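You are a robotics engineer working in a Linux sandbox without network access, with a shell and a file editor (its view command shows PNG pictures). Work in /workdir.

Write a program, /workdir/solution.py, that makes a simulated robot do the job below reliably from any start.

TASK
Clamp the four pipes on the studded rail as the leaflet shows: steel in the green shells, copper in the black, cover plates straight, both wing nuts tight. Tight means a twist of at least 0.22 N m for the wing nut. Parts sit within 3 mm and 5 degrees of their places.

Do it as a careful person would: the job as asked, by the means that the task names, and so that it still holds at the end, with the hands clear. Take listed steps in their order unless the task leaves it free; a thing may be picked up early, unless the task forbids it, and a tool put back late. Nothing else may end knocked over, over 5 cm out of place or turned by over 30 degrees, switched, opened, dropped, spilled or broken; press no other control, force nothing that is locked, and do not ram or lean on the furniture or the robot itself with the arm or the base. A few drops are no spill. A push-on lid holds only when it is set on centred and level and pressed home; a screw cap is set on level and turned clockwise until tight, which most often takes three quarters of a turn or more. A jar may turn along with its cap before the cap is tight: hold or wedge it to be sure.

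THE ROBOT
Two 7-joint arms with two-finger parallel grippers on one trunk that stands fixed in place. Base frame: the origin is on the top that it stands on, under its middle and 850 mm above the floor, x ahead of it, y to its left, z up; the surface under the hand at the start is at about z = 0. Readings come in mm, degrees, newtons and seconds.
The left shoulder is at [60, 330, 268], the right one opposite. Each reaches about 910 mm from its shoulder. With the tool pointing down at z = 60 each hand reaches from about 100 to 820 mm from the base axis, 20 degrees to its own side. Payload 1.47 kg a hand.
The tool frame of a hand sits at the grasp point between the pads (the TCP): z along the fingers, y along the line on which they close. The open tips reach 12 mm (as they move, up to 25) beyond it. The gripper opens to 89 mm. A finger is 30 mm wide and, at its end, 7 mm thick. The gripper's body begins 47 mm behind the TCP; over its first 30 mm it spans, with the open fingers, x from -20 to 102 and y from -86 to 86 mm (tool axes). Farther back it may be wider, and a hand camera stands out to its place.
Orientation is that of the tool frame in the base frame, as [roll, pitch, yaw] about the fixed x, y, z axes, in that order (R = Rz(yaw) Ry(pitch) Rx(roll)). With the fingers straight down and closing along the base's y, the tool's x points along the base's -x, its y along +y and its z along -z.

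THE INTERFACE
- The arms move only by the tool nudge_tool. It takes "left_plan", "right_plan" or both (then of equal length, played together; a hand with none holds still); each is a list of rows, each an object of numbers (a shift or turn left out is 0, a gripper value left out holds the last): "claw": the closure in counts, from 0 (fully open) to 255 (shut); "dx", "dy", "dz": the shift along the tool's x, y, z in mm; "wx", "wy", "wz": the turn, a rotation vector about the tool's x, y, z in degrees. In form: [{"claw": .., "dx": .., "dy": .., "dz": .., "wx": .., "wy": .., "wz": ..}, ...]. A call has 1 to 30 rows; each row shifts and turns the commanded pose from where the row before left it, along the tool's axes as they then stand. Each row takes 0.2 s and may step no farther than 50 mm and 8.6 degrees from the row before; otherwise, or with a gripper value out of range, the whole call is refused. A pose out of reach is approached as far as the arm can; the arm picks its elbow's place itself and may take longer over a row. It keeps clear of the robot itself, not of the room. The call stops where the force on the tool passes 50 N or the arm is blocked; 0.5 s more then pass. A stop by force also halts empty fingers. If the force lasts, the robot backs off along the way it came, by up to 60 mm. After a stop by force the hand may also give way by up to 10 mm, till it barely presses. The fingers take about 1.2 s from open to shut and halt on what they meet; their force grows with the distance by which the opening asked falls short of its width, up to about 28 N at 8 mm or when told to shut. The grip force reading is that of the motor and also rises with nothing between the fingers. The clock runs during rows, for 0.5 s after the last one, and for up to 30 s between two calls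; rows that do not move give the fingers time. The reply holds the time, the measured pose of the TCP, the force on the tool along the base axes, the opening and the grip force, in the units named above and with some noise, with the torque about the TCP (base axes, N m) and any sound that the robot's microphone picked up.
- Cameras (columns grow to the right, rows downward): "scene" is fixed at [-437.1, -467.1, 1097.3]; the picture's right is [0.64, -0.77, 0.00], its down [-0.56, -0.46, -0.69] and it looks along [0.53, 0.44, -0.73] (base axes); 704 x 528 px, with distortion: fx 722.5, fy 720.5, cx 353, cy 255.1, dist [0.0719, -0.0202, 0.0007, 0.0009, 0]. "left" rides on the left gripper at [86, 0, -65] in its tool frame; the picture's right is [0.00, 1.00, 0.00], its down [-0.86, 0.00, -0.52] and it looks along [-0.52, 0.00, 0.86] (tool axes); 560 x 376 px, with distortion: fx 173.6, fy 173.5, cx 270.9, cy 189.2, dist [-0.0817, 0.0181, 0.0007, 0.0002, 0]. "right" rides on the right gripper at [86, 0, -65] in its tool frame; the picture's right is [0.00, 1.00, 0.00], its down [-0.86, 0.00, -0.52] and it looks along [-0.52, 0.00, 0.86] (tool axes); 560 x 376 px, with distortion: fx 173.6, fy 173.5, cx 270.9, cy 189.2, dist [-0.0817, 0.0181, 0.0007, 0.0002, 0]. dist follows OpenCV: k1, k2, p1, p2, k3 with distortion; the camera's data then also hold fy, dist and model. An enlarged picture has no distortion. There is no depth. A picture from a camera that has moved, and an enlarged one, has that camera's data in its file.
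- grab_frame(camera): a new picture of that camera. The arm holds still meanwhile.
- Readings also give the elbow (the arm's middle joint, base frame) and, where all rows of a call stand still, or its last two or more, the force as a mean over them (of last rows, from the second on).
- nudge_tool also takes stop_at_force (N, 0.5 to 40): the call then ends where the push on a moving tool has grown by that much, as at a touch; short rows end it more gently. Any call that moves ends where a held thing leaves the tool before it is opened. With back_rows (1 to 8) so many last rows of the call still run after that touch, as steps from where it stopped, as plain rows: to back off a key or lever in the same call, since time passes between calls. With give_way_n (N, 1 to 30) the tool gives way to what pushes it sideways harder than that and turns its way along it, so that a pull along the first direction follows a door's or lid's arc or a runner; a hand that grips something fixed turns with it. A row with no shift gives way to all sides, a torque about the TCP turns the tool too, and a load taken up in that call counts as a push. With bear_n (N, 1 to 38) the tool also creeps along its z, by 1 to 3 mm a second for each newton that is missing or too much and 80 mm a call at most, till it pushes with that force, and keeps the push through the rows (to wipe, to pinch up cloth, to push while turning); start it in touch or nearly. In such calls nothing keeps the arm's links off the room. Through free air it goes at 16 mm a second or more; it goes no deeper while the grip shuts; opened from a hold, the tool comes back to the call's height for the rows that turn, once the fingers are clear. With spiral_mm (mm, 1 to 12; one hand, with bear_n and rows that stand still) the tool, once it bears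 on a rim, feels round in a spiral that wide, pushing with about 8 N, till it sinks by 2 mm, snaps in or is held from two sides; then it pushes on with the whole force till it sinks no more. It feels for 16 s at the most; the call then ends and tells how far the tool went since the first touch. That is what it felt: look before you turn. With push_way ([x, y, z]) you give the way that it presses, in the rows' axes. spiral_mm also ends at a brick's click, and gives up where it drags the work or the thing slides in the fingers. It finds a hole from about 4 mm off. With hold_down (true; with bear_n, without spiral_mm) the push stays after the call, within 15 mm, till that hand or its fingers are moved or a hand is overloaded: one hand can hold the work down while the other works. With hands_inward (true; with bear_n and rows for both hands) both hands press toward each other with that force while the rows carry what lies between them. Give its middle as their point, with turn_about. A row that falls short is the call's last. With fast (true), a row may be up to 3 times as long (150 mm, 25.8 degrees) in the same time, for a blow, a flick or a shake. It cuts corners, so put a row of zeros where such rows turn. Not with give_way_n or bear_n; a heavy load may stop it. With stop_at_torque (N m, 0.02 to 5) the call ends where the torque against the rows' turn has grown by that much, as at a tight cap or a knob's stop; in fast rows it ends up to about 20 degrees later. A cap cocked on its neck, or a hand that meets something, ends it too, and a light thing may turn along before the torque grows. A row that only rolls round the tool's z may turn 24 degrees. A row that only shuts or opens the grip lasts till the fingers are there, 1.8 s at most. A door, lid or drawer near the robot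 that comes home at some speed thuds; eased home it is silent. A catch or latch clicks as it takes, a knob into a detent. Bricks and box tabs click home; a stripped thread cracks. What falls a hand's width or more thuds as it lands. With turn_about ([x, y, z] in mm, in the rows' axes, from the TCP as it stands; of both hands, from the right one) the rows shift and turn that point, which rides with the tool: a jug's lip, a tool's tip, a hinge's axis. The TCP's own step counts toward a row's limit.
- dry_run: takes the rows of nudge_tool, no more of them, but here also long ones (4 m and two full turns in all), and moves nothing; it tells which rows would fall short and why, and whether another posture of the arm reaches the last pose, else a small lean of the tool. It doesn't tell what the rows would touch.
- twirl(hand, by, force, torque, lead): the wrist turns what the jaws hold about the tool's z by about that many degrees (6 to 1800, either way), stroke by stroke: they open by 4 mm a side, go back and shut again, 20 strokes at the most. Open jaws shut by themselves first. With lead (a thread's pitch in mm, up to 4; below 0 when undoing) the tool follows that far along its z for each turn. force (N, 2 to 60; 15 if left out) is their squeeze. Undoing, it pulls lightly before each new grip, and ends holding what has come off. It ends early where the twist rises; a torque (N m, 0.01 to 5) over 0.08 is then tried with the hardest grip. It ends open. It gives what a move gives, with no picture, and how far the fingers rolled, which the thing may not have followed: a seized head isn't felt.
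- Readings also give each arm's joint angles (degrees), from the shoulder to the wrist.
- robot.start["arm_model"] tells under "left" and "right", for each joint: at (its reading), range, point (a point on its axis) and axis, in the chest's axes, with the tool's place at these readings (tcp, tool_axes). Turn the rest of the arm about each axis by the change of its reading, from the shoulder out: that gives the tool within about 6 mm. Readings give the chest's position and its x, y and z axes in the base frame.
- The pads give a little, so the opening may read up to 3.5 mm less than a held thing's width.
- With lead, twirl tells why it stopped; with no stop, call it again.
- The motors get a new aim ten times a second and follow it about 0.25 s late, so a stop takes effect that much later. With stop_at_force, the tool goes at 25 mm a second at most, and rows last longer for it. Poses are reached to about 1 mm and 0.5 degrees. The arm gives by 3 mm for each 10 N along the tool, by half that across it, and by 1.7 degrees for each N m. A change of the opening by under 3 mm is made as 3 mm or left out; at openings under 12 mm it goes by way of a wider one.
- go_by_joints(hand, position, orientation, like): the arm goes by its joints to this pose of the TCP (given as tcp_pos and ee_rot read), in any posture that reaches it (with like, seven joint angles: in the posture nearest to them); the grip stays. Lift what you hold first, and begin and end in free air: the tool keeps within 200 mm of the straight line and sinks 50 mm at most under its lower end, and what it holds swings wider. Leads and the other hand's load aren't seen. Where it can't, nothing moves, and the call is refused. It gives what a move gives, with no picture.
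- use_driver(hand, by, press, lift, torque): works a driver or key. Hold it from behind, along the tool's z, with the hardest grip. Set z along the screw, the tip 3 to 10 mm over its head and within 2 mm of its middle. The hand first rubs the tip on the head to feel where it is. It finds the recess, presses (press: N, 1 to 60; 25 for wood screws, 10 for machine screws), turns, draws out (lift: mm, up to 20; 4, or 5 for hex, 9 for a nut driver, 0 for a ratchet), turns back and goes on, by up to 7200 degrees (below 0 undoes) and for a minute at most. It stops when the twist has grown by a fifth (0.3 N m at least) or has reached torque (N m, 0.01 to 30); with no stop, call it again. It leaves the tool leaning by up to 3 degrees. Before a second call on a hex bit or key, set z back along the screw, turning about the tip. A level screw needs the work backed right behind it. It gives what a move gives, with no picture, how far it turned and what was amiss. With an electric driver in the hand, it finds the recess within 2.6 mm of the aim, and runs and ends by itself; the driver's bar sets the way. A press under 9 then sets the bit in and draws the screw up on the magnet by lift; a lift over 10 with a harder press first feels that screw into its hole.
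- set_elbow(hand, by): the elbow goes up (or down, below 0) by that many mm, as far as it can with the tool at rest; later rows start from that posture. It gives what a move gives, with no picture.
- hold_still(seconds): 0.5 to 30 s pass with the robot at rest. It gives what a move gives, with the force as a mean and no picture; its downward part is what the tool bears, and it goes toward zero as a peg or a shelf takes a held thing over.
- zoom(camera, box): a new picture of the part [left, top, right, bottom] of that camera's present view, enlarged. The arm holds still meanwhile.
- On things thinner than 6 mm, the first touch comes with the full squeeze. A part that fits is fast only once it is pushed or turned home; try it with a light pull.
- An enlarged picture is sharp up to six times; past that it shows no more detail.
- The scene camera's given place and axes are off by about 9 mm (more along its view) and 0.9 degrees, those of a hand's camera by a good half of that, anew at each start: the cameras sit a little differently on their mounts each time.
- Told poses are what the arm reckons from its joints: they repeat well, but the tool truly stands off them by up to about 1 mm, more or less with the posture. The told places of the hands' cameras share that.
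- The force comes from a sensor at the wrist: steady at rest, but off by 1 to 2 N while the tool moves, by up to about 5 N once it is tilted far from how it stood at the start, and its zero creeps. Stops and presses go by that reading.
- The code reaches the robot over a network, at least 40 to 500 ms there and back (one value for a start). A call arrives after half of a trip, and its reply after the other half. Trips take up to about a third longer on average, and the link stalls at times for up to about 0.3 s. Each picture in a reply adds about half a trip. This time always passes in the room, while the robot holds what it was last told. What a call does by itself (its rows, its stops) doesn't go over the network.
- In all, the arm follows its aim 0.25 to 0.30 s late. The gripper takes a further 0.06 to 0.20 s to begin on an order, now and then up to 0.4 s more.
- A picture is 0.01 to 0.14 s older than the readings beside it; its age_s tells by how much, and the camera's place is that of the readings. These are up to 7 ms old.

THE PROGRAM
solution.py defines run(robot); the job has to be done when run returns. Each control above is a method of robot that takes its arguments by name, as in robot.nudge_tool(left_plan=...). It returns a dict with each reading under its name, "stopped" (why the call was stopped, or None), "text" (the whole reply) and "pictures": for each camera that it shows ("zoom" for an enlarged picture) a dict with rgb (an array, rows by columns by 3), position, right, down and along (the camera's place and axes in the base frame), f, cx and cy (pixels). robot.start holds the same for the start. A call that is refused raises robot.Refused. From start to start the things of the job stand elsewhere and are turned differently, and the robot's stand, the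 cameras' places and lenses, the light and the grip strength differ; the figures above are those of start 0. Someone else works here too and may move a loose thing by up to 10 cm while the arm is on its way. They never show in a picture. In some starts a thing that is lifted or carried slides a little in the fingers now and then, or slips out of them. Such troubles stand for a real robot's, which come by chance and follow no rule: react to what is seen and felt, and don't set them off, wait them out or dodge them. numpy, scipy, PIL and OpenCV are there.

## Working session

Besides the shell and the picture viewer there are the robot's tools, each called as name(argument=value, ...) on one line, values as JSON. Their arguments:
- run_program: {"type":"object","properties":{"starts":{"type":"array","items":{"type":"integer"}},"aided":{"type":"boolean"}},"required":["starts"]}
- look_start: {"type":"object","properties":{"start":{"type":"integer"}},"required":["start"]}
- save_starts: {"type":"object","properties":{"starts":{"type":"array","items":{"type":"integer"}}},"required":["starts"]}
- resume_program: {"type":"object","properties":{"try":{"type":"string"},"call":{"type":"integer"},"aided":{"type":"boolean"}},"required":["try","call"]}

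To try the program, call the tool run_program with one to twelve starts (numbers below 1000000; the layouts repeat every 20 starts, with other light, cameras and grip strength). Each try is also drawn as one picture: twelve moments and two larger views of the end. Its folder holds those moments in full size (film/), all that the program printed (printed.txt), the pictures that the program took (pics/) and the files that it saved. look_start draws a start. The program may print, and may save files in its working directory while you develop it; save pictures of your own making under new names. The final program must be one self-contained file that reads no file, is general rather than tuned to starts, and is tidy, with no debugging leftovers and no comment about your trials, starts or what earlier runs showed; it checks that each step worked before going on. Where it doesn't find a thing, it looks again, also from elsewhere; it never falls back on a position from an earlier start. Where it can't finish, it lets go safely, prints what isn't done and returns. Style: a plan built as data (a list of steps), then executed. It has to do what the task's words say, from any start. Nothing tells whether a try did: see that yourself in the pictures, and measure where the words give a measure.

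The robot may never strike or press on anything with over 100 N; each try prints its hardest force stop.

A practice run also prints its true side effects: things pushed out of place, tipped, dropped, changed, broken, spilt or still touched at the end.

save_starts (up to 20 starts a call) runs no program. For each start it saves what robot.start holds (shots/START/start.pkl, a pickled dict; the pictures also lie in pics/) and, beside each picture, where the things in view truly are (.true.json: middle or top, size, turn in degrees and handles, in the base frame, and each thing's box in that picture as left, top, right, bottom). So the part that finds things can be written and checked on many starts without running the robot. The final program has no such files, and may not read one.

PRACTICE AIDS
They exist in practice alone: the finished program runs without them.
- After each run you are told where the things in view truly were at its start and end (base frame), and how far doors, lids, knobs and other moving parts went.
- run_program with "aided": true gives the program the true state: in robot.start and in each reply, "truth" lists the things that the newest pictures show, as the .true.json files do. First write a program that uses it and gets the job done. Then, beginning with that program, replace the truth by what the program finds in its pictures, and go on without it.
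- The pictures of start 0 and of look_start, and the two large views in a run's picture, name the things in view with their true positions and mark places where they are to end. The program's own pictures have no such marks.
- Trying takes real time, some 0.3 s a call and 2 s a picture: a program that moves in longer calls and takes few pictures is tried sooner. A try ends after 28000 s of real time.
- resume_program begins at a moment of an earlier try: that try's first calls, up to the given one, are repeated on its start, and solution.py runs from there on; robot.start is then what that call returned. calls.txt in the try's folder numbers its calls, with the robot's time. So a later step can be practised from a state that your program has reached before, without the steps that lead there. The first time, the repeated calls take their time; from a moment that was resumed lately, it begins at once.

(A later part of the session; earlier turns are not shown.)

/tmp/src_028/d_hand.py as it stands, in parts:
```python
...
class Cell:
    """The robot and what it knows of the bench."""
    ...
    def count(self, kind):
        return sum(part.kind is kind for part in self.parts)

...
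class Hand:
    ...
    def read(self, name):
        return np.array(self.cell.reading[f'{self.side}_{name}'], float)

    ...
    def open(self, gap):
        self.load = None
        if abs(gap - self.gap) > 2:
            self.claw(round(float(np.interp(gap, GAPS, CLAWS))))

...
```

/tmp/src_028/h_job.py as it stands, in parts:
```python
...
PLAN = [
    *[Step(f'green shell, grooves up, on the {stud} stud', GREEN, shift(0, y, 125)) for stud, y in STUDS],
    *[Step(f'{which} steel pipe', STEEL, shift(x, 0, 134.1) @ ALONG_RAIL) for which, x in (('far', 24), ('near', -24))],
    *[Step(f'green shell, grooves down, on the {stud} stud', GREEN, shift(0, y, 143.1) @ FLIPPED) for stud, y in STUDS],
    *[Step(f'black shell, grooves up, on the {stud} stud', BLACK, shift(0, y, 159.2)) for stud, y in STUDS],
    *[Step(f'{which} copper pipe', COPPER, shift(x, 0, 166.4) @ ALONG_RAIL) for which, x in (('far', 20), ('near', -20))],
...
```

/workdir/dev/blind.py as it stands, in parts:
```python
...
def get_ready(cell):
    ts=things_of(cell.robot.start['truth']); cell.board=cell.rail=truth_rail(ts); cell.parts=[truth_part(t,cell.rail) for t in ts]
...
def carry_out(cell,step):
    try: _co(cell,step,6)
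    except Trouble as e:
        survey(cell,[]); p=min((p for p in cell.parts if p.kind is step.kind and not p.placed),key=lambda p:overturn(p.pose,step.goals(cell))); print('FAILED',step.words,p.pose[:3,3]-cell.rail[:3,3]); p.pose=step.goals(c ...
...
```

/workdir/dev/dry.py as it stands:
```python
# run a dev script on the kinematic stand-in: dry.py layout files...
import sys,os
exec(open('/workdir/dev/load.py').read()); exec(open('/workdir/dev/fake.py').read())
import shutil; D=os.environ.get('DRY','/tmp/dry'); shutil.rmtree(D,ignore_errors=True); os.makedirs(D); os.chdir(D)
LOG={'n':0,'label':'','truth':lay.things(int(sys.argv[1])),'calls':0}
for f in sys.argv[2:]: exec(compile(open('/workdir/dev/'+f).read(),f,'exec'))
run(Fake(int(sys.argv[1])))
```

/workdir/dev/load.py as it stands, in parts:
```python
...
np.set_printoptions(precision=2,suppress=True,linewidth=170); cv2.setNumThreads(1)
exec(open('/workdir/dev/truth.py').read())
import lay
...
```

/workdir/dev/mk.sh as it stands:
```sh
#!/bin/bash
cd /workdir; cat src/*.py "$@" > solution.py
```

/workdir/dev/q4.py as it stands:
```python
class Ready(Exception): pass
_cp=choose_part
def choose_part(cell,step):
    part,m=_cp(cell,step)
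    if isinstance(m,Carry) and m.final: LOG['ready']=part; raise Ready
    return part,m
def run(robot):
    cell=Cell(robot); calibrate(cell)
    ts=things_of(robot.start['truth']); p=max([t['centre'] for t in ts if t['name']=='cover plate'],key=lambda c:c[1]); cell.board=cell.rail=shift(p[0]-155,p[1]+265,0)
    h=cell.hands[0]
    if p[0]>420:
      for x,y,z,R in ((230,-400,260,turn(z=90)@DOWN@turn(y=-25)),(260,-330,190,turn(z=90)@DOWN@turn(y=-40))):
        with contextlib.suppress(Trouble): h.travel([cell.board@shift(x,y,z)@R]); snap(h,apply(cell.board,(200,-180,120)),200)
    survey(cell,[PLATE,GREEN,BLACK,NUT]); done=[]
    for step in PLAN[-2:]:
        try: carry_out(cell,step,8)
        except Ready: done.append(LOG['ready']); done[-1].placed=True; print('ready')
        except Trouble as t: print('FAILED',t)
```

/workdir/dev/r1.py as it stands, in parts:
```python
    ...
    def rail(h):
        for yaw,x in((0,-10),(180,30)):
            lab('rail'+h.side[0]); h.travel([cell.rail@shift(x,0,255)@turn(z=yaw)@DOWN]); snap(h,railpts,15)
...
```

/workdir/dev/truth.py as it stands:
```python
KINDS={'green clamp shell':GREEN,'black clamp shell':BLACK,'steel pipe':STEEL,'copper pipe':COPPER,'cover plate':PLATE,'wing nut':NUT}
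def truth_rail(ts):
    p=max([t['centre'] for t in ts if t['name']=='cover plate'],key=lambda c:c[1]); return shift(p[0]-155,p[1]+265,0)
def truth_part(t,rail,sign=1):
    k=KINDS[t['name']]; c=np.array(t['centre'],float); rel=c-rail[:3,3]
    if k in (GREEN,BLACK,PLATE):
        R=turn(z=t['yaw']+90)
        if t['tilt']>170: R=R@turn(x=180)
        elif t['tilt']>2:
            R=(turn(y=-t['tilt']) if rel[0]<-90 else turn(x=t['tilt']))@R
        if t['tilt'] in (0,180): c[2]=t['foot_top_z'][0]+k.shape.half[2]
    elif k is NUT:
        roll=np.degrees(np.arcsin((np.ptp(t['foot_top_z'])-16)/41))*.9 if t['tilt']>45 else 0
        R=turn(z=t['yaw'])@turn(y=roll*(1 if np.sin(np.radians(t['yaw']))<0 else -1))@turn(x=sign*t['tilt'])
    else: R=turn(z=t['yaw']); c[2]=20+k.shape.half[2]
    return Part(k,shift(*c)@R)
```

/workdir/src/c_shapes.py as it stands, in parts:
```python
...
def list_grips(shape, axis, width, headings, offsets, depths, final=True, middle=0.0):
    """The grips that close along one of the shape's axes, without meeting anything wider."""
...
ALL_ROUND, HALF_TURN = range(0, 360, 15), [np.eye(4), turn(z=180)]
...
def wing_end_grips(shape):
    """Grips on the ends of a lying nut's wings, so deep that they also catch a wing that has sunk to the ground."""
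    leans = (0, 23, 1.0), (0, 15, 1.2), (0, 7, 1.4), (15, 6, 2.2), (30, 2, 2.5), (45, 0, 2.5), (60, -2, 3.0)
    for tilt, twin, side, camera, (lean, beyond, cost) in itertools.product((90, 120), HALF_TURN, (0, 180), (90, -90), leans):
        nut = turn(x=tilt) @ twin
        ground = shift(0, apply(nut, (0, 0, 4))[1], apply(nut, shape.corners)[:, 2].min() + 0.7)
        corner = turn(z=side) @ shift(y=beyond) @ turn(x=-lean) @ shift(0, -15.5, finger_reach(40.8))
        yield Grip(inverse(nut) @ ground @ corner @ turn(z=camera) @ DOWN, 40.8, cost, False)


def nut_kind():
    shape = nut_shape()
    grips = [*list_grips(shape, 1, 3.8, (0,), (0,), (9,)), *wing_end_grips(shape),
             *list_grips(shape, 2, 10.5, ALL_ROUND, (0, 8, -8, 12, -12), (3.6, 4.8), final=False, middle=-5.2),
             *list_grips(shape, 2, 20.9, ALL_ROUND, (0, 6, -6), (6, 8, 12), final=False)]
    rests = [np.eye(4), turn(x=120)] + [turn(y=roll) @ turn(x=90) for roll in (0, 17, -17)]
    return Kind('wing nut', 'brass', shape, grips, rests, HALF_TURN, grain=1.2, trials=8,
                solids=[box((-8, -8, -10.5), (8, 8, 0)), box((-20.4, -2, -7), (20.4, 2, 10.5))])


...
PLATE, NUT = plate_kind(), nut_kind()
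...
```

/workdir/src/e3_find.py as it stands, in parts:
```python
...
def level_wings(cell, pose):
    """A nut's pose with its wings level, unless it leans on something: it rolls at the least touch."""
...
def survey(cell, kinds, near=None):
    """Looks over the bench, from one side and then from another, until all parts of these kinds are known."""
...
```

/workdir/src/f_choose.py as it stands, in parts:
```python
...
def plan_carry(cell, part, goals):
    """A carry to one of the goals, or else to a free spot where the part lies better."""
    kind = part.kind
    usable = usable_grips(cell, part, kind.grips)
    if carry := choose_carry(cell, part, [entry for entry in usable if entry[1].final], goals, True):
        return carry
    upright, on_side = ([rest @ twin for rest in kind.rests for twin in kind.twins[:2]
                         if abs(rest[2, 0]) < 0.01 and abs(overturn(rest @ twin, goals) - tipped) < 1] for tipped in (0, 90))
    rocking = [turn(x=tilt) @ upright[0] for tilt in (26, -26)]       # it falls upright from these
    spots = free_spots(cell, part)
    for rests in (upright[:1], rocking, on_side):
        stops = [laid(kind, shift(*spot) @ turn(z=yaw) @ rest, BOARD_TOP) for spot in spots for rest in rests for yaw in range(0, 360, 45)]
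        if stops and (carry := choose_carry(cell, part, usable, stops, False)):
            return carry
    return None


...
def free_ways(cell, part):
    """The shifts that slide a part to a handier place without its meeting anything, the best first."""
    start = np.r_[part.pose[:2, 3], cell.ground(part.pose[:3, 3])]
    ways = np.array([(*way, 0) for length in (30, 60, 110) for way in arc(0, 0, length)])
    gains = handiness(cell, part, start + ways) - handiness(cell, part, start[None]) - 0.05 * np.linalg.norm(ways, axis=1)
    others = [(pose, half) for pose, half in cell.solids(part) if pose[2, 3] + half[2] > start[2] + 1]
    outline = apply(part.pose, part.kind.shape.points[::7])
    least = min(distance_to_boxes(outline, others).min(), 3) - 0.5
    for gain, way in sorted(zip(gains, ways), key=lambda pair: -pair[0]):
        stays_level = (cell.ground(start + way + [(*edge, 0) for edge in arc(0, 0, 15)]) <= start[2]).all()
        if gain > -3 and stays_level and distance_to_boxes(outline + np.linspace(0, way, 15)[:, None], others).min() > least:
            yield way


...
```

```bash
cd /workdir; cat > dev/q5.py <<'E'
def run(robot):
    cell=Cell(robot); get_ready(cell)
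    others=[p for p in cell.parts if p.kind is not NUT]
    for step in PLAN[:-2]:
        p=next(p for p in others if p.kind is step.kind and not p.placed); p.pose,p.placed=cell.rail@step.place,True
    for p in cell.parts:
        if p.kind is NUT: p.pose=level_wings(cell,p.pose)
    for step in PLAN[-2:]: carry_out(cell,step)
E
one(){ DRY=/tmp/dry$1 timeout 1500 python3 dev/dry.py $1 hook.py blind.py q5.py > /tmp/dry_$1.txt 2>&1; }; export -f one
time (seq 0 19 | xargs -P2 -I{} bash -c 'one {}'); for k in $(seq 0 19); do echo "== $k"; cat /tmp/dry_$k.txt | cut -c1-150; grep " take \| rake " /tmp/dry$k/log.txt | grep -v FINAL | sed 's/wing nut//' | cut -c1-150; done
```

```text
== 0
 take 0  [ 192. -435.    8.] right stage w 10.5 o 18 at [-12.    2.9  -5.2] lean 0 -> 0 goal [  30. -310.   20.] tip 90
 take 12  [ 268. -322.   20.] right stage w 10.5 o 26 at [-8.   2.9 -5.2] lean 0 -> 0 goal [ -45. -220.   20.] tip 90
 take 26  [  30. -310.   20.] right stage w 40.8 o 57 at [-0.  -7.3 11.5] lean 0 -> 64 goal [  30.  -385.    24.9] tip 26
 take 53  [ -45. -220.   20.] right stage w 10.5 o 26 at [ 0.   2.9 -5.2] lean 0 -> 0 goal [  30. -385.   20.] tip 90
 take 66  [  30. -385.   20.] left stage w 40.8 o 57 at [-0.  -7.3 11.5] lean 0 -> 64 goal [  30.  -385.    24.9] tip 26
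== 1
 take 0  [ 133. -436.    9.] right stage w 10.5 o 26 at [10.8  6.2 -5.2] lean 13 -> 15 goal [  30. -310.   20.] tip 90
 take 13  [  30. -310.   20.] right stage w 40.8 o 57 at [-0.  -7.3 11.5] lean 0 -> 64 goal [  30.  -310.    24.9] tip 26
 take 47  [ 250. -286.   20.] right stage w 10.5 o 26 at [ 0.   2.9 -5.2] lean 0 -> 0 goal [  30. -310.   20.] tip 90
 take 60  [  30. -310.   20.] right stage w 40.8 o 57 at [-0.  -7.3 11.5] lean 0 -> 64 goal [  30.  -310.    24.9] tip 26
== 2
 take 0  [ 230. -435.    8.] right stage w 10.5 o 18 at [-12.    2.9  -5.2] lean 0 -> 0 goal [  30. -310.   20.] tip 90
 take 12  [  30. -310.   20.] right stage w 40.8 o 57 at [-0.  -7.3 11.5] lean 0 -> 64 goal [  30.  -385.    24.9] tip 26
 take 39  [ 253. -301.   20.] right stage w 10.5 o 18 at [ 0.   2.9 -5.2] lean 0 -> 0 goal [  30. -310.   20.] tip 90
 take 53  [  30. -310.   20.] right stage w 40.8 o 57 at [-0.  -7.3 11.5] lean 0 -> 64 goal [  30.  -385.    24.9] tip 26
== 3
 take 0  [ 169. -438.    8.] right stage w 10.5 o 18 at [10.8  6.2 -5.2] lean 15 -> 15 goal [  30. -310.   20.] tip 90
 take 14  [ 261. -415.   20.] right stage w 40.8 o 57 at [ 0.   0.6 13.5] lean 30 -> 30 goal [ -60. -235.   20.] tip 90
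 take 28  [  30. -310.   20.] right stage w 40.8 o 57 at [-0.  -7.3 11.5] lean 0 -> 64 goal [  30.  -325.    24.9] tip 26
 take 63  [ -60. -235.   20.] right stage w 40.8 o 57 at [-0.  -7.3 11.5] lean 0 -> 64 goal [  30.  -310.    24.9] tip 26
== 4
 take 0  [ 259. -421.   20.] right stage w 10.5 o 26 at [ 0.   2.9 -5.2] lean 0 -> 0 goal [  30. -310.   20.] tip 90
 take 15  [ 153. -380.   20.] left stage w 40.8 o 57 at [-0.  -7.3 11.5] lean 0 -> 64 goal [ -60.  -385.    24.9] tip 26
 take 44  [  30. -310.   20.] right stage w 40.8 o 57 at [-0.  -7.3 11.5] lean 0 -> 64 goal [  30.  -310.    24.9] tip 26
== 5
 take 0  [ 186. -389.   20.] right stage w 40.8 o 57 at [-0.  -7.3 11.5] lean 0 -> 64 goal [  30.  -310.    24.9] tip 26
 take 28  [ 245. -239.   20.] right stage w 40.8 o 57 at [ 0.   3.7 -7. ] lean 45 -> 19 goal [  30.  -310.    24.9] tip 26
== 6
 take 0  [ 256. -416.   20.] right stage w 40.8 o 49 at [-0.  -7.3 11.5] lean 0 -> 64 goal [   0.  -280.    24.9] tip 26
 take 24  [ 267. -356.   20.] right stage w 10.5 o 26 at [ 0.   2.9 -5.2] lean 0 -> 0 goal [  30. -355.   20.] tip 90
 take 38  [  30. -355.   20.] right stage w 40.8 o 57 at [-0.  -7.3 11.5] lean 0 -> 64 goal [  30.  -355.    24.9] tip 26
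== 7
35 rake wing nut [ 58. -16.   0.]
35 wing nut tight on the right stud: no wing nut can be taken
35 wing nut tight on the right stud: no wing nut can be taken
35 wing nut tight on the right stud: no wing nut can be taken
35 wing nut tight on the right stud: no wing nut can be taken
35 wing nut tight on the right stud: no wing nut can be taken
35 FAILED wing nut tight on the right stud [ 276.92 -241.54   19.98]
 take 0  [  33. -264.   20.] right stage w 40.8 o 57 at [-0.  -7.3 11.5] lean 0 -> 64 goal [ -15.  -250.    24.9] tip 26
 rake 29  [ 219. -226.   20.] right by [ 58. -16.   0.] tool z [ 0.    0.71 -0.71] y [-0.    0.71  0.71] tip z 14.0
## 35 call 40 rake  [ 58. -16.   0.]
== 8
 take 0  [ 240. -396.   20.] left stage w 40.8 o 57 at [-0.  -7.3 11.5] lean 0 -> 64 goal [  30.  -385.    24.9] tip 26
 take 26  [  50. -256.   20.] right stage w 40.8 o 57 at [-0.  -7.3 11.5] lean 0 -> 64 goal [  30.  -385.    24.9] tip 26
== 9
 take 0  [ 280. -332.   20.] right stage w 40.8 o 57 at [ 0.   0.6 13.5] lean 30 -> 30 goal [  30. -370.   20.] tip 90
 take 16  [  30. -370.   20.] left stage w 40.8 o 57 at [-0.  -7.3 11.5] lean 0 -> 64 goal [  30.  -370.    24.9] tip 26
 take 42  [  33. -245.   20.] right stage w 40.8 o 57 at [-0.  -7.3 11.5] lean 0 -> 64 goal [  30.  -310.    24.9] tip 26
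== 10
 take 0  [ -23. -439.    8.] left stage w 10.5 o 18 at [10.4  7.4 -5.2] lean 15 -> 15 goal [  30. -310.   20.] tip 90
 take 13  [ 260. -354.   20.] right stage w 10.5 o 26 at [ 0.   2.9 -5.2] lean 0 -> 0 goal [ -45. -220.   20.] tip 90
 take 29  [  30. -310.   20.] right stage w 40.8 o 57 at [-0.  -7.3 11.5] lean 0 -> 64 goal [  30.  -325.    24.9] tip 26
 take 55  [ -45. -220.   20.] right stage w 40.8 o 57 at [-0.  -7.3 11.5] lean 0 -> 64 goal [  30.  -310.    24.9] tip 26
== 11
53 rake wing nut [-106.  -28.    0.]
 take 0  [ 245. -284.   20.] right stage w 10.5 o 26 at [ 0.   2.9 -5.2] lean 0 -> 0 goal [  30. -310.   20.] tip 90
 take 17  [  30. -310.   20.] right stage w 40.8 o 57 at [-0.  -7.3 11.5] lean 0 -> 64 goal [  30.  -310.    24.9] tip 26
 rake 46  [-120. -301.    8.] left by [-106.  -28.    0.] tool z [-0.22 -0.13 -0.97] y [ 0.84  0.48 -0.26] tip z 14.0
## 53 call 56 rake  [-106.  -28.    0.]
 take 56  [-226.3 -329.4    8. ] right stage w 40.8 o 57 at [ 0.   3.7 -7. ] lean 45 -> 19 goal [  30.  -310.    24.9] tip 26
== 12
 take 0  [ 269. -368.   20.] right stage w 40.8 o 57 at [ 0.   0.6 13.5] lean 30 -> 30 goal [ -15. -250.   20.] tip 90
 take 15  [ 262. -286.   20.] right stage w 40.8 o 57 at [-0.  -7.3 11.5] lean 0 -> 64 goal [  30.  -370.    24.9] tip 26
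 take 42  [ -15. -250.   20.] left stage w 40.8 o 57 at [-0.  -7.3 11.5] lean 0 -> 64 goal [  30.  -310.    24.9] tip 26
== 13
 take 0  [ 256. -394.   20.] right stage w 40.8 o 57 at [-0.  -7.3 11.5] lean 0 -> 64 goal [  30.  -310.    24.9] tip 26
 take 28  [ 186. -445.    7.] right stage w 10.5 o 26 at [ 0.   2.9 -5.2] lean 30 -> 0 goal [  30. -310.   20.] tip 90
 take 41  [  30. -310.   20.] right stage w 40.8 o 57 at [-0.  -7.3 11.5] lean 0 -> 64 goal [  30.  -310.    24.9] tip 26
== 14
 take 0  [ 247. -313.   20.] right stage w 40.8 o 49 at [-0.  -7.3 11.5] lean 0 -> 64 goal [  30.  -385.    24.9] tip 26
 take 28  [  48. -254.   20.] left stage w 10.5 o 26 at [ 0.   2.9 -5.2] lean 0 -> 0 goal [  30. -385.   20.] tip 90
 take 40  [  30. -385.   20.] left stage w 40.8 o 57 at [-0.  -7.3 11.5] lean 0 -> 64 goal [  30.  -385.    24.9] tip 26
== 15
 take 0  [ 198. -436.    8.] right stage w 10.5 o 26 at [ 8.   2.9 -5.2] lean 0 -> 0 goal [  30. -310.   20.] tip 90
 take 12  [ 241. -377.   20.] right stage w 40.8 o 49 at [ 0.  -7.3  4.5] lean 0 -> 64 goal [ -60.  -385.    24.9] tip 26
 take 38  [  30. -310.   20.] right stage w 40.8 o 57 at [-0.  -7.3 11.5] lean 0 -> 64 goal [  30.  -310.    24.9] tip 26
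== 16
 take 0  [  63. -432.    9.] right stage w 10.5 o 18 at [10.8  6.2 -5.2] lean 14 -> 15 goal [  30. -310.   20.] tip 90
 take 16  [  30. -310.   20.] right stage w 40.8 o 57 at [-0.  -7.3 11.5] lean 0 -> 64 goal [  30.  -310.    24.9] tip 26
 take 42  [ 282. -241.   20.] right stage w 20.9 o 29 at [-1.2  6.2  0. ] lean 60 -> 60 goal [  30. -310.   20.] tip 90
 take 59  [  30. -310.   20.] right stage w 40.8 o 57 at [-0.  -7.3 11.5] lean 0 -> 64 goal [  30.  -310.    24.9] tip 26
== 17
 take 0  [  89. -434.    9.] right stage w 10.5 o 18 at [10.8  6.2 -5.2] lean 10 -> 15 goal [  30. -310.   20.] tip 90
 take 13  [  30. -310.   20.] right stage w 40.8 o 57 at [-0.  -7.3 11.5] lean 0 -> 64 goal [  30.  -310.    24.9] tip 26
 take 36  [  50. -155.   20.] right stage w 10.5 o 26 at [-12.    2.9  -5.2] lean 0 -> 0 goal [  30. -310.   20.] tip 90
 take 49  [  30. -310.   20.] right stage w 40.8 o 57 at [-0.  -7.3 11.5] lean 0 -> 64 goal [  30.  -310.    24.9] tip 26
== 18
36 rake wing nut [-26. -15.   0.]
 take 0  [ 125. -421.   20.] right stage w 40.8 o 57 at [-0.  -7.3 11.5] lean 0 -> 64 goal [  30.  -310.    24.9] tip 26
 rake 28  [ 248. -248.   20.] right by [-26. -15.   0.] tool z [ 0.43  0.25 -0.87] y [-0.75 -0.43 -0.5 ] tip z 14.0
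## 36 call 39 rake  [-26. -15.   0.]
 take 39  [ 222. -263.   20.] right stage w 40.8 o 57 at [-0.  -7.3 11.5] lean 0 -> 64 goal [  30.  -310.    24.9] tip 26
== 19
 take 0  [ 275. -307.   20.] right stage w 40.8 o 57 at [ 0.   0.6 13.5] lean 30 -> 30 goal [  30. -385.   20.] tip 90
 take 13  [  30. -385.   20.] right stage w 40.8 o 57 at [-0.  -7.3 11.5] lean 0 -> 64 goal [  30.  -385.    24.9] tip 26
 take 43  [  38. -251.   20.] right stage w 40.8 o 57 at [ 0.  -7.3  4.5] lean 0 -> 64 goal [  30.  -310.    24.9] tip 26
real	2m57.369s
user	5m20.199s
sys	0m15.946s
```

```bash
cd /workdir; cat > dev/sub.py <<'E'
def sub(f,a,b):
    import glob
    f=glob.glob('/workdir/src/'+f+'*')[0] if '/' not in f else f
    s=open(f).read(); assert s.count(a)==1,(f,a,s.count(a)); open(f,'w').write(s.replace(a,b))
E
python3 - <<'E'
exec(open('dev/sub.py').read())
sub('c_','''    leans = (0, 23, 1.0), (0, 15, 1.2), (0, 7, 1.4), (15, 6, 2.2), (30, 2, 2.5), (45, 0, 2.5), (60, -2, 3.0)''','''    leans = (0, 23, 0.0), (0, 15, 0.2), (0, 7, 0.4), (15, 6, 1.0), (30, 2, 1.0), (45, 0, 1.0), (60, -2, 1.3)''')
sub('c_','''             *list_grips(shape, 2, 10.5, ALL_ROUND, (0, 8, -8, 12, -12), (3.6, 4.8), final=False, middle=-5.2),''','''             *list_grips(shape, 0, 40.8, ALL_ROUND, (0, 7, -7, 10, -10, 13, -13), (4.5, 6, 7.5), final=False),
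             *list_grips(shape, 2, 10.5, ALL_ROUND, (0, 8, -8, 12, -12), (3, 4.6), final=False, middle=-5.2),''')
sub('f_','if gain > -3 and stays_level','if gain > 0 and stays_level')
sub('dev/truth.py',"/41))*.9 if","/41))*1.07 if")
E
cat > dev/nutdry.sh <<'E'
cd /workdir
one(){ DRY=/tmp/dry$1 timeout 1500 python3 dev/dry.py $1 hook.py blind.py q5.py > /tmp/dry_$1.txt 2>&1; }; export -f one
printf '%s\n' "$@" | xargs -P2 -I{} bash -c 'one {}'; for k in "$@"; do echo "== $k"; cat /tmp/dry_$k.txt | cut -c1-150; grep " take \| rake " /tmp/dry$k/log.txt | grep -v FINAL | sed 's/wing nut//' | cut -c1-150; done
E
bash dev/nutdry.sh 7 11 18 0 16 10
```

```text
== 7
 take 0  [  33. -264.   20.] right stage w 40.8 o 57 at [ 0.   6.8 -2.3] lean 60 -> 30 goal [ -15.  -250.    22.4] tip 0
 take 29  [ 219. -226.   20.] right stage w 40.8 o 57 at [ 0.   8.7 11. ] lean 60 -> 60 goal [ -15. -250.   20.] tip 90
 take 43  [ -15. -250.   20.] right stage w 40.8 o 57 at [-0.  -7.3 11.5] lean 0 -> 64 goal [ -15.  -250.    24.9] tip 26
== 11
 take 0  [-120. -301.    8.] left stage w 10.5 o 26 at [ 0.   4.8 -5.2] lean 0 -> 0 goal [  30. -310.   20.] tip 90
 take 13  [  30. -310.   20.] right stage w 40.8 o 57 at [-0.  -7.3 11.5] lean 0 -> 64 goal [  30.  -310.    24.9] tip 26
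 take 42  [ 245. -284.   20.] right stage w 10.5 o 26 at [ 0.   3.1 -5.2] lean 0 -> 0 goal [  30. -310.   20.] tip 90
 take 56  [  30. -310.   20.] right stage w 40.8 o 57 at [-0.  -7.3 11.5] lean 0 -> 64 goal [  30.  -310.    24.9] tip 26
== 18
33 rake wing nut [-26. -15.   0.]
 take 0  [ 125. -421.   20.] left stage w 40.8 o 57 at [ 0.   6.8 -2.3] lean 60 -> 30 goal [  30.  -310.    22.4] tip 0
 rake 27  [ 248. -248.   20.] right by [-26. -15.   0.] tool z [ 0.43  0.25 -0.87] y [-0.75 -0.43 -0.5 ] tip z 14.0
## 33 call 38 rake  [-26. -15.   0.]
 take 38  [ 222. -263.   20.] right stage w 40.8 o 57 at [-0.  -7.3 11.5] lean 0 -> 64 goal [  30.  -310.    24.9] tip 26
== 0
 take 0  [ 192. -435.   10.] right stage w 10.5 o 18 at [ 0.   3.1 -5.2] lean 25 -> 0 goal [  30. -310.   20.] tip 90
 take 12  [ 268. -322.   20.] right stage w 10.5 o 26 at [-8.   3.1 -5.2] lean 0 -> 0 goal [ -45. -220.   20.] tip 90
 take 26  [  30. -310.   20.] right stage w 40.8 o 57 at [-0.  -7.3 11.5] lean 0 -> 64 goal [  30.  -385.    24.9] tip 26
 take 53  [ -45. -220.   20.] right stage w 40.8 o 57 at [ 0.  -1.3 -0.3] lean 15 -> 49 goal [  30.  -385.    24.9] tip 26
== 16
 take 0  [  63. -432.    9.] right stage w 10.5 o 18 at [10.7  6.4 -5.2] lean 18 -> 15 goal [  30. -310.   20.] tip 90
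 take 17  [  30. -310.   20.] right stage w 40.8 o 57 at [-0.  -7.3 11.5] lean 0 -> 64 goal [  30.  -310.    24.9] tip 26
 take 43  [ 282. -241.   20.] right stage w 20.9 o 29 at [-1.2  6.2  0. ] lean 60 -> 60 goal [  30. -310.   20.] tip 90
 take 60  [  30. -310.   20.] right stage w 40.8 o 57 at [-0.  -7.3 11.5] lean 0 -> 64 goal [  30.  -310.    24.9] tip 26
== 10
 take 0  [ -23. -439.    8.] left stage w 10.5 o 26 at [ 0.   4.8 -5.2] lean 0 -> 0 goal [  30. -310.   20.] tip 90
 take 12  [ 260. -354.   20.] right stage w 40.8 o 57 at [ 0.   0.6 13.5] lean 30 -> 30 goal [ -45. -220.   20.] tip 90
 take 29  [  30. -310.   20.] right stage w 40.8 o 57 at [-0.  -7.3 11.5] lean 0 -> 64 goal [  30.  -325.    24.9] tip 26
 take 56  [ -45. -220.   20.] right stage w 40.8 o 57 at [-0.  -7.3 11.5] lean 0 -> 64 goal [  30.  -310.    24.9] tip 26
```

```bash
cd /workdir; python3 - <<'E'
exec(open('dev/sub.py').read())
sub('f_','''    for rests in (upright[:1], rocking, on_side):''','''    for rests in (rocking, on_side) if kind is NUT else (upright[:1], rocking, on_side):''')
s=open('dev/q4.py').read(); i=s.index("    h=cell.hands[0]"); j=s.index("    survey(")
open('dev/q4.py','w').write(s[:i]+s[j:])
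E
dev/mk.sh dev/hook.py dev/q4.py
```

```text
(no output)
```

run_program(starts=[100,101,107,110,111,113,116,118], aided=true)

```text
start 100: the program ran to its end; ended at 181 s after 104 calls; force stops 0; side effects: none; picture: runs/029_start100/film.png
truly, at the start (base frame, mm): green clamp shell middle [257.0, 82.0, 21.0], turned 23.0 degrees; green clamp shell middle [106.0, 45.0, 9.0], turned -2.0 degrees; green clamp shell middle [190.0, -70.0, 21.0], turned -90.0 degrees; green clamp shell middle [190.0, -140.0, 21.0], turned -90.0 degrees; steel pipe middle [290.0, 495.0, 32.0], turned 0.0 degrees; steel pipe middle [290.0, 551.0, 32.0], turned 0.0 degrees; black clamp shell middle [118.0, 175.0, 16.0], turned -87.0 degrees; black clamp shell middle [291.0, 0.0, 19.0], turned -90.0 degrees; black clamp shell middle [291.0, -70.0, 19.0], turned -90.0 degrees; black clamp shell middle [291.0, -140.0, 19.0], turned -90.0 degrees; copper pipe middle [290.0, 604.0, 29.0], turned 0.0 degrees; copper pipe middle [290.0, 654.0, 29.0], turned 0.0 degrees; cover plate middle [390.0, -15.0, 24.0], turned -90.0 degrees; cover plate middle [390.0, -80.0, 24.0], turned -90.0 degrees; wing nut middle [503.0, -71.0, 20.0], turned 8.0 degrees; wing nut middle [427.0, -185.0, 10.0], turned 98.0 degrees
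truly, at the end (base frame, mm): green clamp shell middle [257.0, 82.0, 21.0], turned 23.0 degrees; green clamp shell middle [106.0, 45.0, 9.0], turned -2.0 degrees; green clamp shell middle [190.0, -70.0, 21.0], turned -90.0 degrees; green clamp shell middle [190.0, -140.0, 21.0], turned -90.0 degrees; steel pipe middle [290.0, 495.0, 32.0], turned 0.0 degrees; steel pipe middle [290.0, 551.0, 32.0], turned 0.0 degrees; black clamp shell middle [118.0, 175.0, 16.0], turned -87.0 degrees; black clamp shell middle [291.0, 0.0, 19.0], turned -90.0 degrees; black clamp shell middle [291.0, -70.0, 19.0], turned -90.0 degrees; black clamp shell middle [291.0, -140.0, 19.0], turned -90.0 degrees; copper pipe middle [290.0, 604.0, 29.0], turned 0.0 degrees; copper pipe middle [290.0, 654.0, 29.0], turned 0.0 degrees; cover plate middle [390.0, -15.0, 24.0], turned -90.0 degrees; cover plate middle [390.0, -80.0, 24.0], turned -90.0 degrees; wing nut middle [457.0, -131.0, 23.0], turned -135.0 degrees; wing nut middle [427.0, -185.0, 10.0], turned 98.0 degrees
40 wing nut tight on the left stud: the wing nut needs another grip
47 wing nut tight on the left stud: the wing nut needs another grip
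52 wing nut tight on the left stud: the wing nut needs another grip
60 wing nut tight on the left stud: the wing nut needs another grip
64 wing nut tight on the left stud: the wing nut needs another grip
71 wing nut tight on the left stud: the wing nut needs another grip
77 wing nut tight on the left stud: the wing nut needs another grip
85 wing nut tight on the left stud: the wing nut needs another grip
85 FAILED every attempt failed
142 wing nut tight on the right stud: the wing nut slipped out of the fingers
180 ready

start 101: the program ran to its end; ended at 217 s after 134 calls; force stops 0; side effects: none; picture: runs/029_start101/film.png
truly, at the start (base frame, mm): green clamp shell middle [117.0, 170.0, 18.0], turned -42.0 degrees; green clamp shell middle [190.0, -100.0, 21.0], turned -90.0 degrees; green clamp shell middle [190.0, -170.0, 21.0], turned -90.0 degrees; green clamp shell middle [190.0, -240.0, 21.0], turned -90.0 degrees; steel pipe middle [290.0, 395.0, 32.0], turned 0.0 degrees; steel pipe middle [290.0, 451.0, 32.0], turned 0.0 degrees; black clamp shell middle [291.0, -30.0, 19.0], turned -90.0 degrees; black clamp shell middle [312.0, -95.0, 19.0], turned -17.0 degrees; black clamp shell middle [291.0, -170.0, 19.0], turned -90.0 degrees; black clamp shell middle [291.0, -240.0, 19.0], turned -90.0 degrees; copper pipe middle [290.0, 504.0, 29.0], turned 0.0 degrees; copper pipe middle [290.0, 554.0, 29.0], turned 0.0 degrees; cover plate middle [390.0, -115.0, 24.0], turned -90.0 degrees; cover plate middle [390.0, -180.0, 24.0], turned -90.0 degrees; wing nut middle [485.0, -136.0, 20.0], turned 23.0 degrees; wing nut middle [368.0, -286.0, 9.0], turned -138.0 degrees
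truly, at the end (base frame, mm): green clamp shell middle [117.0, 170.0, 18.0], turned -42.0 degrees; green clamp shell middle [190.0, -100.0, 21.0], turned -90.0 degrees; green clamp shell middle [190.0, -170.0, 21.0], turned -90.0 degrees; green clamp shell middle [190.0, -240.0, 21.0], turned -90.0 degrees; steel pipe middle [290.0, 395.0, 32.0], turned 0.0 degrees; steel pipe middle [290.0, 451.0, 32.0], turned 0.0 degrees; black clamp shell middle [291.0, -30.0, 19.0], turned -90.0 degrees; black clamp shell middle [312.0, -95.0, 19.0], turned -17.0 degrees; black clamp shell middle [291.0, -170.0, 19.0], turned -90.0 degrees; black clamp shell middle [291.0, -240.0, 19.0], turned -90.0 degrees; copper pipe middle [290.0, 504.0, 29.0], turned 0.0 degrees; copper pipe middle [290.0, 554.0, 29.0], turned 0.0 degrees; cover plate middle [390.0, -115.0, 24.0], turned -90.0 degrees; cover plate middle [390.0, -180.0, 24.0], turned -90.0 degrees; wing nut middle [476.0, -150.0, 23.0], turned 160.0 degrees; wing nut middle [454.0, -236.0, 23.0], turned 114.0 degrees
87 ready
111 wing nut tight on the right stud: the fingers did not get hold of the wing nut
124 wing nut tight on the right stud: the fingers did not get hold of the wing nut
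186 wing nut tight on the right stud: the right arm did not get there: stopped in row 7 (right hand): the force on the tool changed by as much as was asked; the commanded pose now lies on the row's line, as far along as the tool got
217 ready

start 107: the program ran to its end; ended at 174 s after 111 calls; force stops 0; side effects: none; picture: runs/029_start107/film.png
truly, at the start (base frame, mm): green clamp shell middle [169.0, -104.0, 18.0], turned -47.0 degrees; green clamp shell middle [240.0, -200.0, 21.0], turned -90.0 degrees; green clamp shell middle [240.0, -270.0, 21.0], turned -90.0 degrees; green clamp shell middle [240.0, -340.0, 21.0], turned -90.0 degrees; steel pipe middle [340.0, 295.0, 32.0], turned 0.0 degrees; steel pipe middle [340.0, 351.0, 32.0], turned 0.0 degrees; black clamp shell middle [546.0, -245.0, 19.0], turned 18.0 degrees; black clamp shell middle [171.0, 40.0, 17.0], turned -77.0 degrees; black clamp shell middle [341.0, -270.0, 19.0], turned -90.0 degrees; black clamp shell middle [341.0, -340.0, 19.0], turned -90.0 degrees; copper pipe middle [340.0, 404.0, 29.0], turned 0.0 degrees; copper pipe middle [340.0, 454.0, 29.0], turned 0.0 degrees; cover plate middle [440.0, -215.0, 24.0], turned -90.0 degrees; cover plate middle [440.0, -280.0, 24.0], turned -90.0 degrees; wing nut middle [318.0, -214.0, 20.0], turned 49.0 degrees; wing nut middle [504.0, -176.0, 20.0], turned 178.0 degrees
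truly, at the end (base frame, mm): green clamp shell middle [169.0, -104.0, 18.0], turned -47.0 degrees; green clamp shell middle [240.0, -200.0, 21.0], turned -90.0 degrees; green clamp shell middle [240.0, -270.0, 21.0], turned -90.0 degrees; green clamp shell middle [240.0, -340.0, 21.0], turned -90.0 degrees; steel pipe middle [340.0, 295.0, 32.0], turned 0.0 degrees; steel pipe middle [340.0, 351.0, 32.0], turned 0.0 degrees; black clamp shell middle [546.0, -245.0, 19.0], turned 18.0 degrees; black clamp shell middle [171.0, 40.0, 17.0], turned -77.0 degrees; black clamp shell middle [341.0, -270.0, 19.0], turned -90.0 degrees; black clamp shell middle [341.0, -340.0, 19.0], turned -90.0 degrees; copper pipe middle [340.0, 404.0, 29.0], turned 0.0 degrees; copper pipe middle [340.0, 454.0, 29.0], turned 0.0 degrees; cover plate middle [440.0, -215.0, 24.0], turned -90.0 degrees; cover plate middle [440.0, -280.0, 24.0], turned -90.0 degrees; wing nut middle [504.0, -339.0, 23.0], turned 132.0 degrees; wing nut middle [506.0, 344.0, 23.0], turned -176.0 degrees
63 ready
160 wing nut tight on the right stud: the wing nut slipped out of the fingers
174 ready

start 110: the program ran to its end; ended at 219 s after 108 calls; force stops 0; side effects: none; picture: runs/029_start110/film.png
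truly, at the start (base frame, mm): green clamp shell middle [228.0, -66.0, 21.0], turned -14.0 degrees; green clamp shell middle [183.0, 40.0, 21.0], turned 30.0 degrees; green clamp shell middle [240.0, -170.0, 21.0], turned -90.0 degrees; green clamp shell middle [240.0, -240.0, 21.0], turned -90.0 degrees; steel pipe middle [340.0, 395.0, 32.0], turned 0.0 degrees; steel pipe middle [340.0, 451.0, 32.0], turned 0.0 degrees; black clamp shell middle [157.0, 182.0, 7.0], turned -177.0 degrees; black clamp shell middle [406.0, -256.0, 19.0], turned 180.0 degrees; black clamp shell middle [341.0, -170.0, 19.0], turned -90.0 degrees; black clamp shell middle [341.0, -240.0, 19.0], turned -90.0 degrees; copper pipe middle [340.0, 504.0, 29.0], turned 0.0 degrees; copper pipe middle [340.0, 554.0, 29.0], turned 0.0 degrees; cover plate middle [440.0, -115.0, 24.0], turned -90.0 degrees; cover plate middle [440.0, -180.0, 24.0], turned -90.0 degrees; wing nut middle [262.0, -289.0, 8.0], turned 47.0 degrees; wing nut middle [545.0, -204.0, 20.0], turned 143.0 degrees
truly, at the end (base frame, mm): green clamp shell middle [228.0, -66.0, 21.0], turned -14.0 degrees; green clamp shell middle [183.0, 40.0, 21.0], turned 30.0 degrees; green clamp shell middle [240.0, -170.0, 21.0], turned -90.0 degrees; green clamp shell middle [240.0, -240.0, 21.0], turned -90.0 degrees; steel pipe middle [340.0, 395.0, 32.0], turned 0.0 degrees; steel pipe middle [340.0, 451.0, 32.0], turned 0.0 degrees; black clamp shell middle [157.0, 182.0, 7.0], turned -177.0 degrees; black clamp shell middle [406.0, -256.0, 19.0], turned 180.0 degrees; black clamp shell middle [341.0, -170.0, 19.0], turned -90.0 degrees; black clamp shell middle [341.0, -240.0, 19.0], turned -90.0 degrees; copper pipe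 middle [340.0, 504.0, 29.0], turned 0.0 degrees; copper pipe middle [340.0, 554.0, 29.0], turned 0.0 degrees; cover plate middle [440.0, -115.0, 24.0], turned -90.0 degrees; cover plate middle [440.0, -180.0, 24.0], turned -90.0 degrees; wing nut middle [317.0, -101.0, 20.0], turned -180.0 degrees; wing nut middle [545.0, -204.0, 20.0], turned 143.0 degrees
55 wing nut tight on the left stud: the wing nut needs another grip
99 wing nut tight on the left stud: the wing nut needs another grip
106 wing nut tight on the left stud: the wing nut is not where it was
120 wing nut tight on the left stud: the wing nut needs another grip
127 wing nut tight on the left stud: the wing nut is not where it was
137 wing nut tight on the left stud: the wing nut needs another grip
148 wing nut tight on the left stud: the wing nut needs another grip
148 FAILED every attempt failed
154 wing nut tight on the right stud: the wing nut needs another grip
160 wing nut tight on the right stud: the wing nut is not where it was
172 wing nut tight on the right stud: the wing nut needs another grip
183 wing nut tight on the right stud: the wing nut needs another grip
189 wing nut tight on the right stud: the wing nut is not where it was
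202 wing nut tight on the right stud: the wing nut needs another grip
209 wing nut tight on the right stud: the wing nut is not where it was
218 wing nut tight on the right stud: the wing nut needs another grip
218 FAILED every attempt failed

start 111: the program ran to its end; ended at 168 s after 108 calls; force stops 0; side effects: none; picture: runs/029_start111/film.png
truly, at the start (base frame, mm): green clamp shell middle [146.0, -23.0, 21.0], turned 143.0 degrees; green clamp shell middle [135.0, 77.0, 21.0], turned 8.0 degrees; green clamp shell middle [190.0, -170.0, 21.0], turned -90.0 degrees; green clamp shell middle [190.0, -240.0, 21.0], turned -90.0 degrees; steel pipe middle [290.0, 395.0, 32.0], turned 0.0 degrees; steel pipe middle [290.0, 451.0, 32.0], turned 0.0 degrees; black clamp shell middle [291.0, -30.0, 19.0], turned -90.0 degrees; black clamp shell middle [383.0, -270.0, 19.0], turned 16.0 degrees; black clamp shell middle [291.0, -170.0, 19.0], turned -90.0 degrees; black clamp shell middle [291.0, -240.0, 19.0], turned -90.0 degrees; copper pipe middle [290.0, 504.0, 29.0], turned 0.0 degrees; cover plate middle [390.0, -115.0, 24.0], turned -90.0 degrees; cover plate middle [390.0, -180.0, 24.0], turned -90.0 degrees; wing nut middle [480.0, -134.0, 20.0], turned -141.0 degrees; wing nut middle [115.0, -151.0, 8.0], turned -55.0 degrees; leaflet middle [424.0, 150.0, 205.0], turned -90.0 degrees
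truly, at the end (base frame, mm): green clamp shell middle [146.0, -23.0, 21.0], turned 143.0 degrees; green clamp shell middle [135.0, 77.0, 21.0], turned 8.0 degrees; green clamp shell middle [190.0, -170.0, 21.0], turned -90.0 degrees; green clamp shell middle [190.0, -240.0, 21.0], turned -90.0 degrees; steel pipe middle [290.0, 395.0, 32.0], turned 0.0 degrees; steel pipe middle [290.0, 451.0, 32.0], turned 0.0 degrees; black clamp shell middle [291.0, -30.0, 19.0], turned -90.0 degrees; black clamp shell middle [383.0, -270.0, 19.0], turned 16.0 degrees; black clamp shell middle [291.0, -170.0, 19.0], turned -90.0 degrees; black clamp shell middle [291.0, -240.0, 19.0], turned -90.0 degrees; copper pipe middle [290.0, 504.0, 29.0], turned 0.0 degrees; copper pipe middle [290.0, 554.0, 29.0], turned 0.0 degrees; cover plate middle [390.0, -115.0, 24.0], turned -90.0 degrees; cover plate middle [390.0, -180.0, 24.0], turned -90.0 degrees; wing nut middle [476.0, -149.0, 23.0], turned 163.0 degrees; wing nut middle [457.0, -235.0, 23.0], turned 106.0 degrees
truly, parts that move: sprung washer slides from 0 (shut) to 18 (open) mm: 8 at the start, 8 to 8 on the way, 8 at the end; flange nut turns from 0 (shut) to 1438 (open) degrees: 0 at the start, 0 to 0 on the way, 0 at the end
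128 ready
168 ready

start 113: the program ran to its end; ended at 154 s after 98 calls; force stops 0; side effects: none; picture: runs/029_start113/film.png
truly, at the start (base frame, mm): green clamp shell middle [278.0, -32.0, 21.0], turned 85.0 degrees; green clamp shell middle [240.0, -150.0, 21.0], turned -90.0 degrees; green clamp shell middle [240.0, -220.0, 21.0], turned -90.0 degrees; green clamp shell middle [240.0, -290.0, 21.0], turned -90.0 degrees; steel pipe middle [340.0, 345.0, 32.0], turned 0.0 degrees; steel pipe middle [340.0, 401.0, 32.0], turned 0.0 degrees; black clamp shell middle [341.0, -80.0, 19.0], turned -90.0 degrees; black clamp shell middle [550.0, -154.0, 19.0], turned 11.0 degrees; black clamp shell middle [341.0, -220.0, 19.0], turned -90.0 degrees; black clamp shell middle [341.0, -290.0, 19.0], turned -90.0 degrees; copper pipe middle [340.0, 454.0, 29.0], turned 0.0 degrees; copper pipe middle [340.0, 504.0, 29.0], turned 0.0 degrees; cover plate middle [440.0, -165.0, 24.0], turned -90.0 degrees; cover plate middle [440.0, -230.0, 24.0], turned -90.0 degrees; wing nut middle [541.0, -294.0, 20.0], turned -117.0 degrees; wing nut middle [471.0, -345.0, 7.0], turned 44.0 degrees
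truly, at the end (base frame, mm): green clamp shell middle [278.0, -32.0, 21.0], turned 85.0 degrees; green clamp shell middle [240.0, -150.0, 21.0], turned -90.0 degrees; green clamp shell middle [240.0, -220.0, 21.0], turned -90.0 degrees; green clamp shell middle [240.0, -290.0, 21.0], turned -90.0 degrees; steel pipe middle [340.0, 345.0, 32.0], turned 0.0 degrees; steel pipe middle [340.0, 401.0, 32.0], turned 0.0 degrees; black clamp shell middle [341.0, -80.0, 19.0], turned -90.0 degrees; black clamp shell middle [550.0, -154.0, 19.0], turned 11.0 degrees; black clamp shell middle [341.0, -220.0, 19.0], turned -90.0 degrees; black clamp shell middle [341.0, -290.0, 19.0], turned -90.0 degrees; copper pipe middle [340.0, 454.0, 29.0], turned 0.0 degrees; copper pipe middle [340.0, 504.0, 29.0], turned 0.0 degrees; cover plate middle [440.0, -165.0, 24.0], turned -90.0 degrees; cover plate middle [440.0, -230.0, 24.0], turned -90.0 degrees; wing nut middle [506.0, -290.0, 23.0], turned 135.0 degrees; wing nut middle [424.0, -291.0, 23.0], turned -156.0 degrees
66 ready
112 wing nut tight on the right stud: the right arm finds no free way
154 ready

start 116: the program ran to its end; ended at 227 s after 189 calls; force stops 0; side effects: none; picture: runs/029_start116/film.png
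truly, at the start (base frame, mm): green clamp shell middle [270.0, -13.0, 21.0], turned -40.0 degrees; green clamp shell middle [190.0, -100.0, 21.0], turned -90.0 degrees; green clamp shell middle [190.0, -170.0, 21.0], turned -90.0 degrees; green clamp shell middle [190.0, -240.0, 21.0], turned -90.0 degrees; steel pipe middle [290.0, 395.0, 32.0], turned 0.0 degrees; steel pipe middle [290.0, 451.0, 32.0], turned 0.0 degrees; black clamp shell middle [315.0, 115.0, 19.0], turned -1.0 degrees; black clamp shell middle [477.0, -226.0, 19.0], turned -37.0 degrees; black clamp shell middle [291.0, -170.0, 19.0], turned -90.0 degrees; black clamp shell middle [291.0, -240.0, 19.0], turned -90.0 degrees; copper pipe middle [290.0, 504.0, 29.0], turned 0.0 degrees; copper pipe middle [290.0, 554.0, 29.0], turned 0.0 degrees; cover plate middle [390.0, -115.0, 24.0], turned -90.0 degrees; cover plate middle [390.0, -180.0, 24.0], turned -90.0 degrees; wing nut middle [298.0, -282.0, 9.0], turned -166.0 degrees; wing nut middle [517.0, -91.0, 20.0], turned -117.0 degrees
truly, at the end (base frame, mm): green clamp shell middle [270.0, -13.0, 21.0], turned -40.0 degrees; green clamp shell middle [190.0, -100.0, 21.0], turned -90.0 degrees; green clamp shell middle [190.0, -170.0, 21.0], turned -90.0 degrees; green clamp shell middle [190.0, -240.0, 21.0], turned -90.0 degrees; steel pipe middle [290.0, 395.0, 32.0], turned 0.0 degrees; steel pipe middle [290.0, 451.0, 32.0], turned 0.0 degrees; black clamp shell middle [315.0, 115.0, 19.0], turned -1.0 degrees; black clamp shell middle [477.0, -226.0, 19.0], turned -37.0 degrees; black clamp shell middle [291.0, -170.0, 19.0], turned -90.0 degrees; black clamp shell middle [291.0, -240.0, 19.0], turned -90.0 degrees; copper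 pipe middle [290.0, 504.0, 29.0], turned 0.0 degrees; copper pipe middle [290.0, 554.0, 29.0], turned 0.0 degrees; cover plate middle [390.0, -115.0, 24.0], turned -90.0 degrees; cover plate middle [390.0, -180.0, 24.0], turned -90.0 degrees; wing nut middle [305.0, -293.0, 11.0], turned -174.0 degrees; wing nut middle [517.0, -91.0, 20.0], turned -117.0 degrees
36 wing nut tight on the left stud: the wing nut needs another grip
43 wing nut tight on the left stud: the wing nut needs another grip
58 wing nut tight on the left stud: the right arm finds no free way
83 wing nut tight on the left stud: the wing nut slipped out of the fingers
104 wing nut tight on the left stud: the right arm finds no free way
131 wing nut tight on the left stud: the right arm finds no free way
158 wing nut tight on the left stud: the right arm finds no free way
187 wing nut tight on the left stud: the right arm finds no free way
199 FAILED every attempt failed
227 ready

start 118: the program ran to its end; ended at 176 s after 94 calls; force stops 0; side effects: none; picture: runs/029_start118/film.png
truly, at the start (base frame, mm): green clamp shell middle [338.0, -60.0, 21.0], turned -139.0 degrees; green clamp shell middle [240.0, -150.0, 21.0], turned -90.0 degrees; green clamp shell middle [240.0, -220.0, 21.0], turned -90.0 degrees; green clamp shell middle [240.0, -290.0, 21.0], turned -90.0 degrees; steel pipe middle [340.0, 345.0, 32.0], turned 0.0 degrees; steel pipe middle [340.0, 401.0, 32.0], turned 0.0 degrees; black clamp shell middle [189.0, 138.0, 19.0], turned -26.0 degrees; black clamp shell middle [525.0, -334.0, 17.0], turned 171.0 degrees; black clamp shell middle [341.0, -220.0, 19.0], turned -90.0 degrees; black clamp shell middle [341.0, -290.0, 19.0],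 turned -90.0 degrees; copper pipe middle [340.0, 454.0, 29.0], turned 0.0 degrees; copper pipe middle [340.0, 504.0, 29.0], turned 0.0 degrees; cover plate middle [440.0, -165.0, 24.0], turned -90.0 degrees; cover plate middle [440.0, -230.0, 24.0], turned -90.0 degrees; wing nut middle [533.0, -148.0, 20.0], turned 18.0 degrees; wing nut middle [410.0, -321.0, 20.0], turned -127.0 degrees
truly, at the end (base frame, mm): green clamp shell middle [338.0, -60.0, 21.0], turned -139.0 degrees; green clamp shell middle [240.0, -150.0, 21.0], turned -90.0 degrees; green clamp shell middle [240.0, -220.0, 21.0], turned -90.0 degrees; green clamp shell middle [240.0, -290.0, 21.0], turned -90.0 degrees; steel pipe middle [340.0, 345.0, 32.0], turned 0.0 degrees; steel pipe middle [340.0, 401.0, 32.0], turned 0.0 degrees; black clamp shell middle [189.0, 138.0, 19.0], turned -26.0 degrees; black clamp shell middle [525.0, -334.0, 17.0], turned 171.0 degrees; black clamp shell middle [341.0, -220.0, 19.0], turned -90.0 degrees; black clamp shell middle [341.0, -290.0, 19.0], turned -90.0 degrees; copper pipe middle [340.0, 454.0, 29.0], turned 0.0 degrees; copper pipe middle [340.0, 504.0, 29.0], turned 0.0 degrees; cover plate middle [440.0, -165.0, 24.0], turned -90.0 degrees; cover plate middle [440.0, -230.0, 24.0], turned -90.0 degrees; wing nut middle [529.0, -116.0, 24.0], turned -180.0 degrees; wing nut middle [259.0, -79.0, 23.0], turned -134.0 degrees
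78 ready
124 wing nut tight on the right stud: the fingers did not get hold of the wing nut
139 wing nut tight on the right stud: the wing nut slipped out of the fingers
143 wing nut tight on the right stud: no wing nut can be taken
151 wing nut tight on the right stud: no wing nut can be taken
159 wing nut tight on the right stud: no wing nut can be taken
166 wing nut tight on the right stud: no wing nut can be taken
174 wing nut tight on the right stud: no wing nut can be taken
174 FAILED every attempt failed
```

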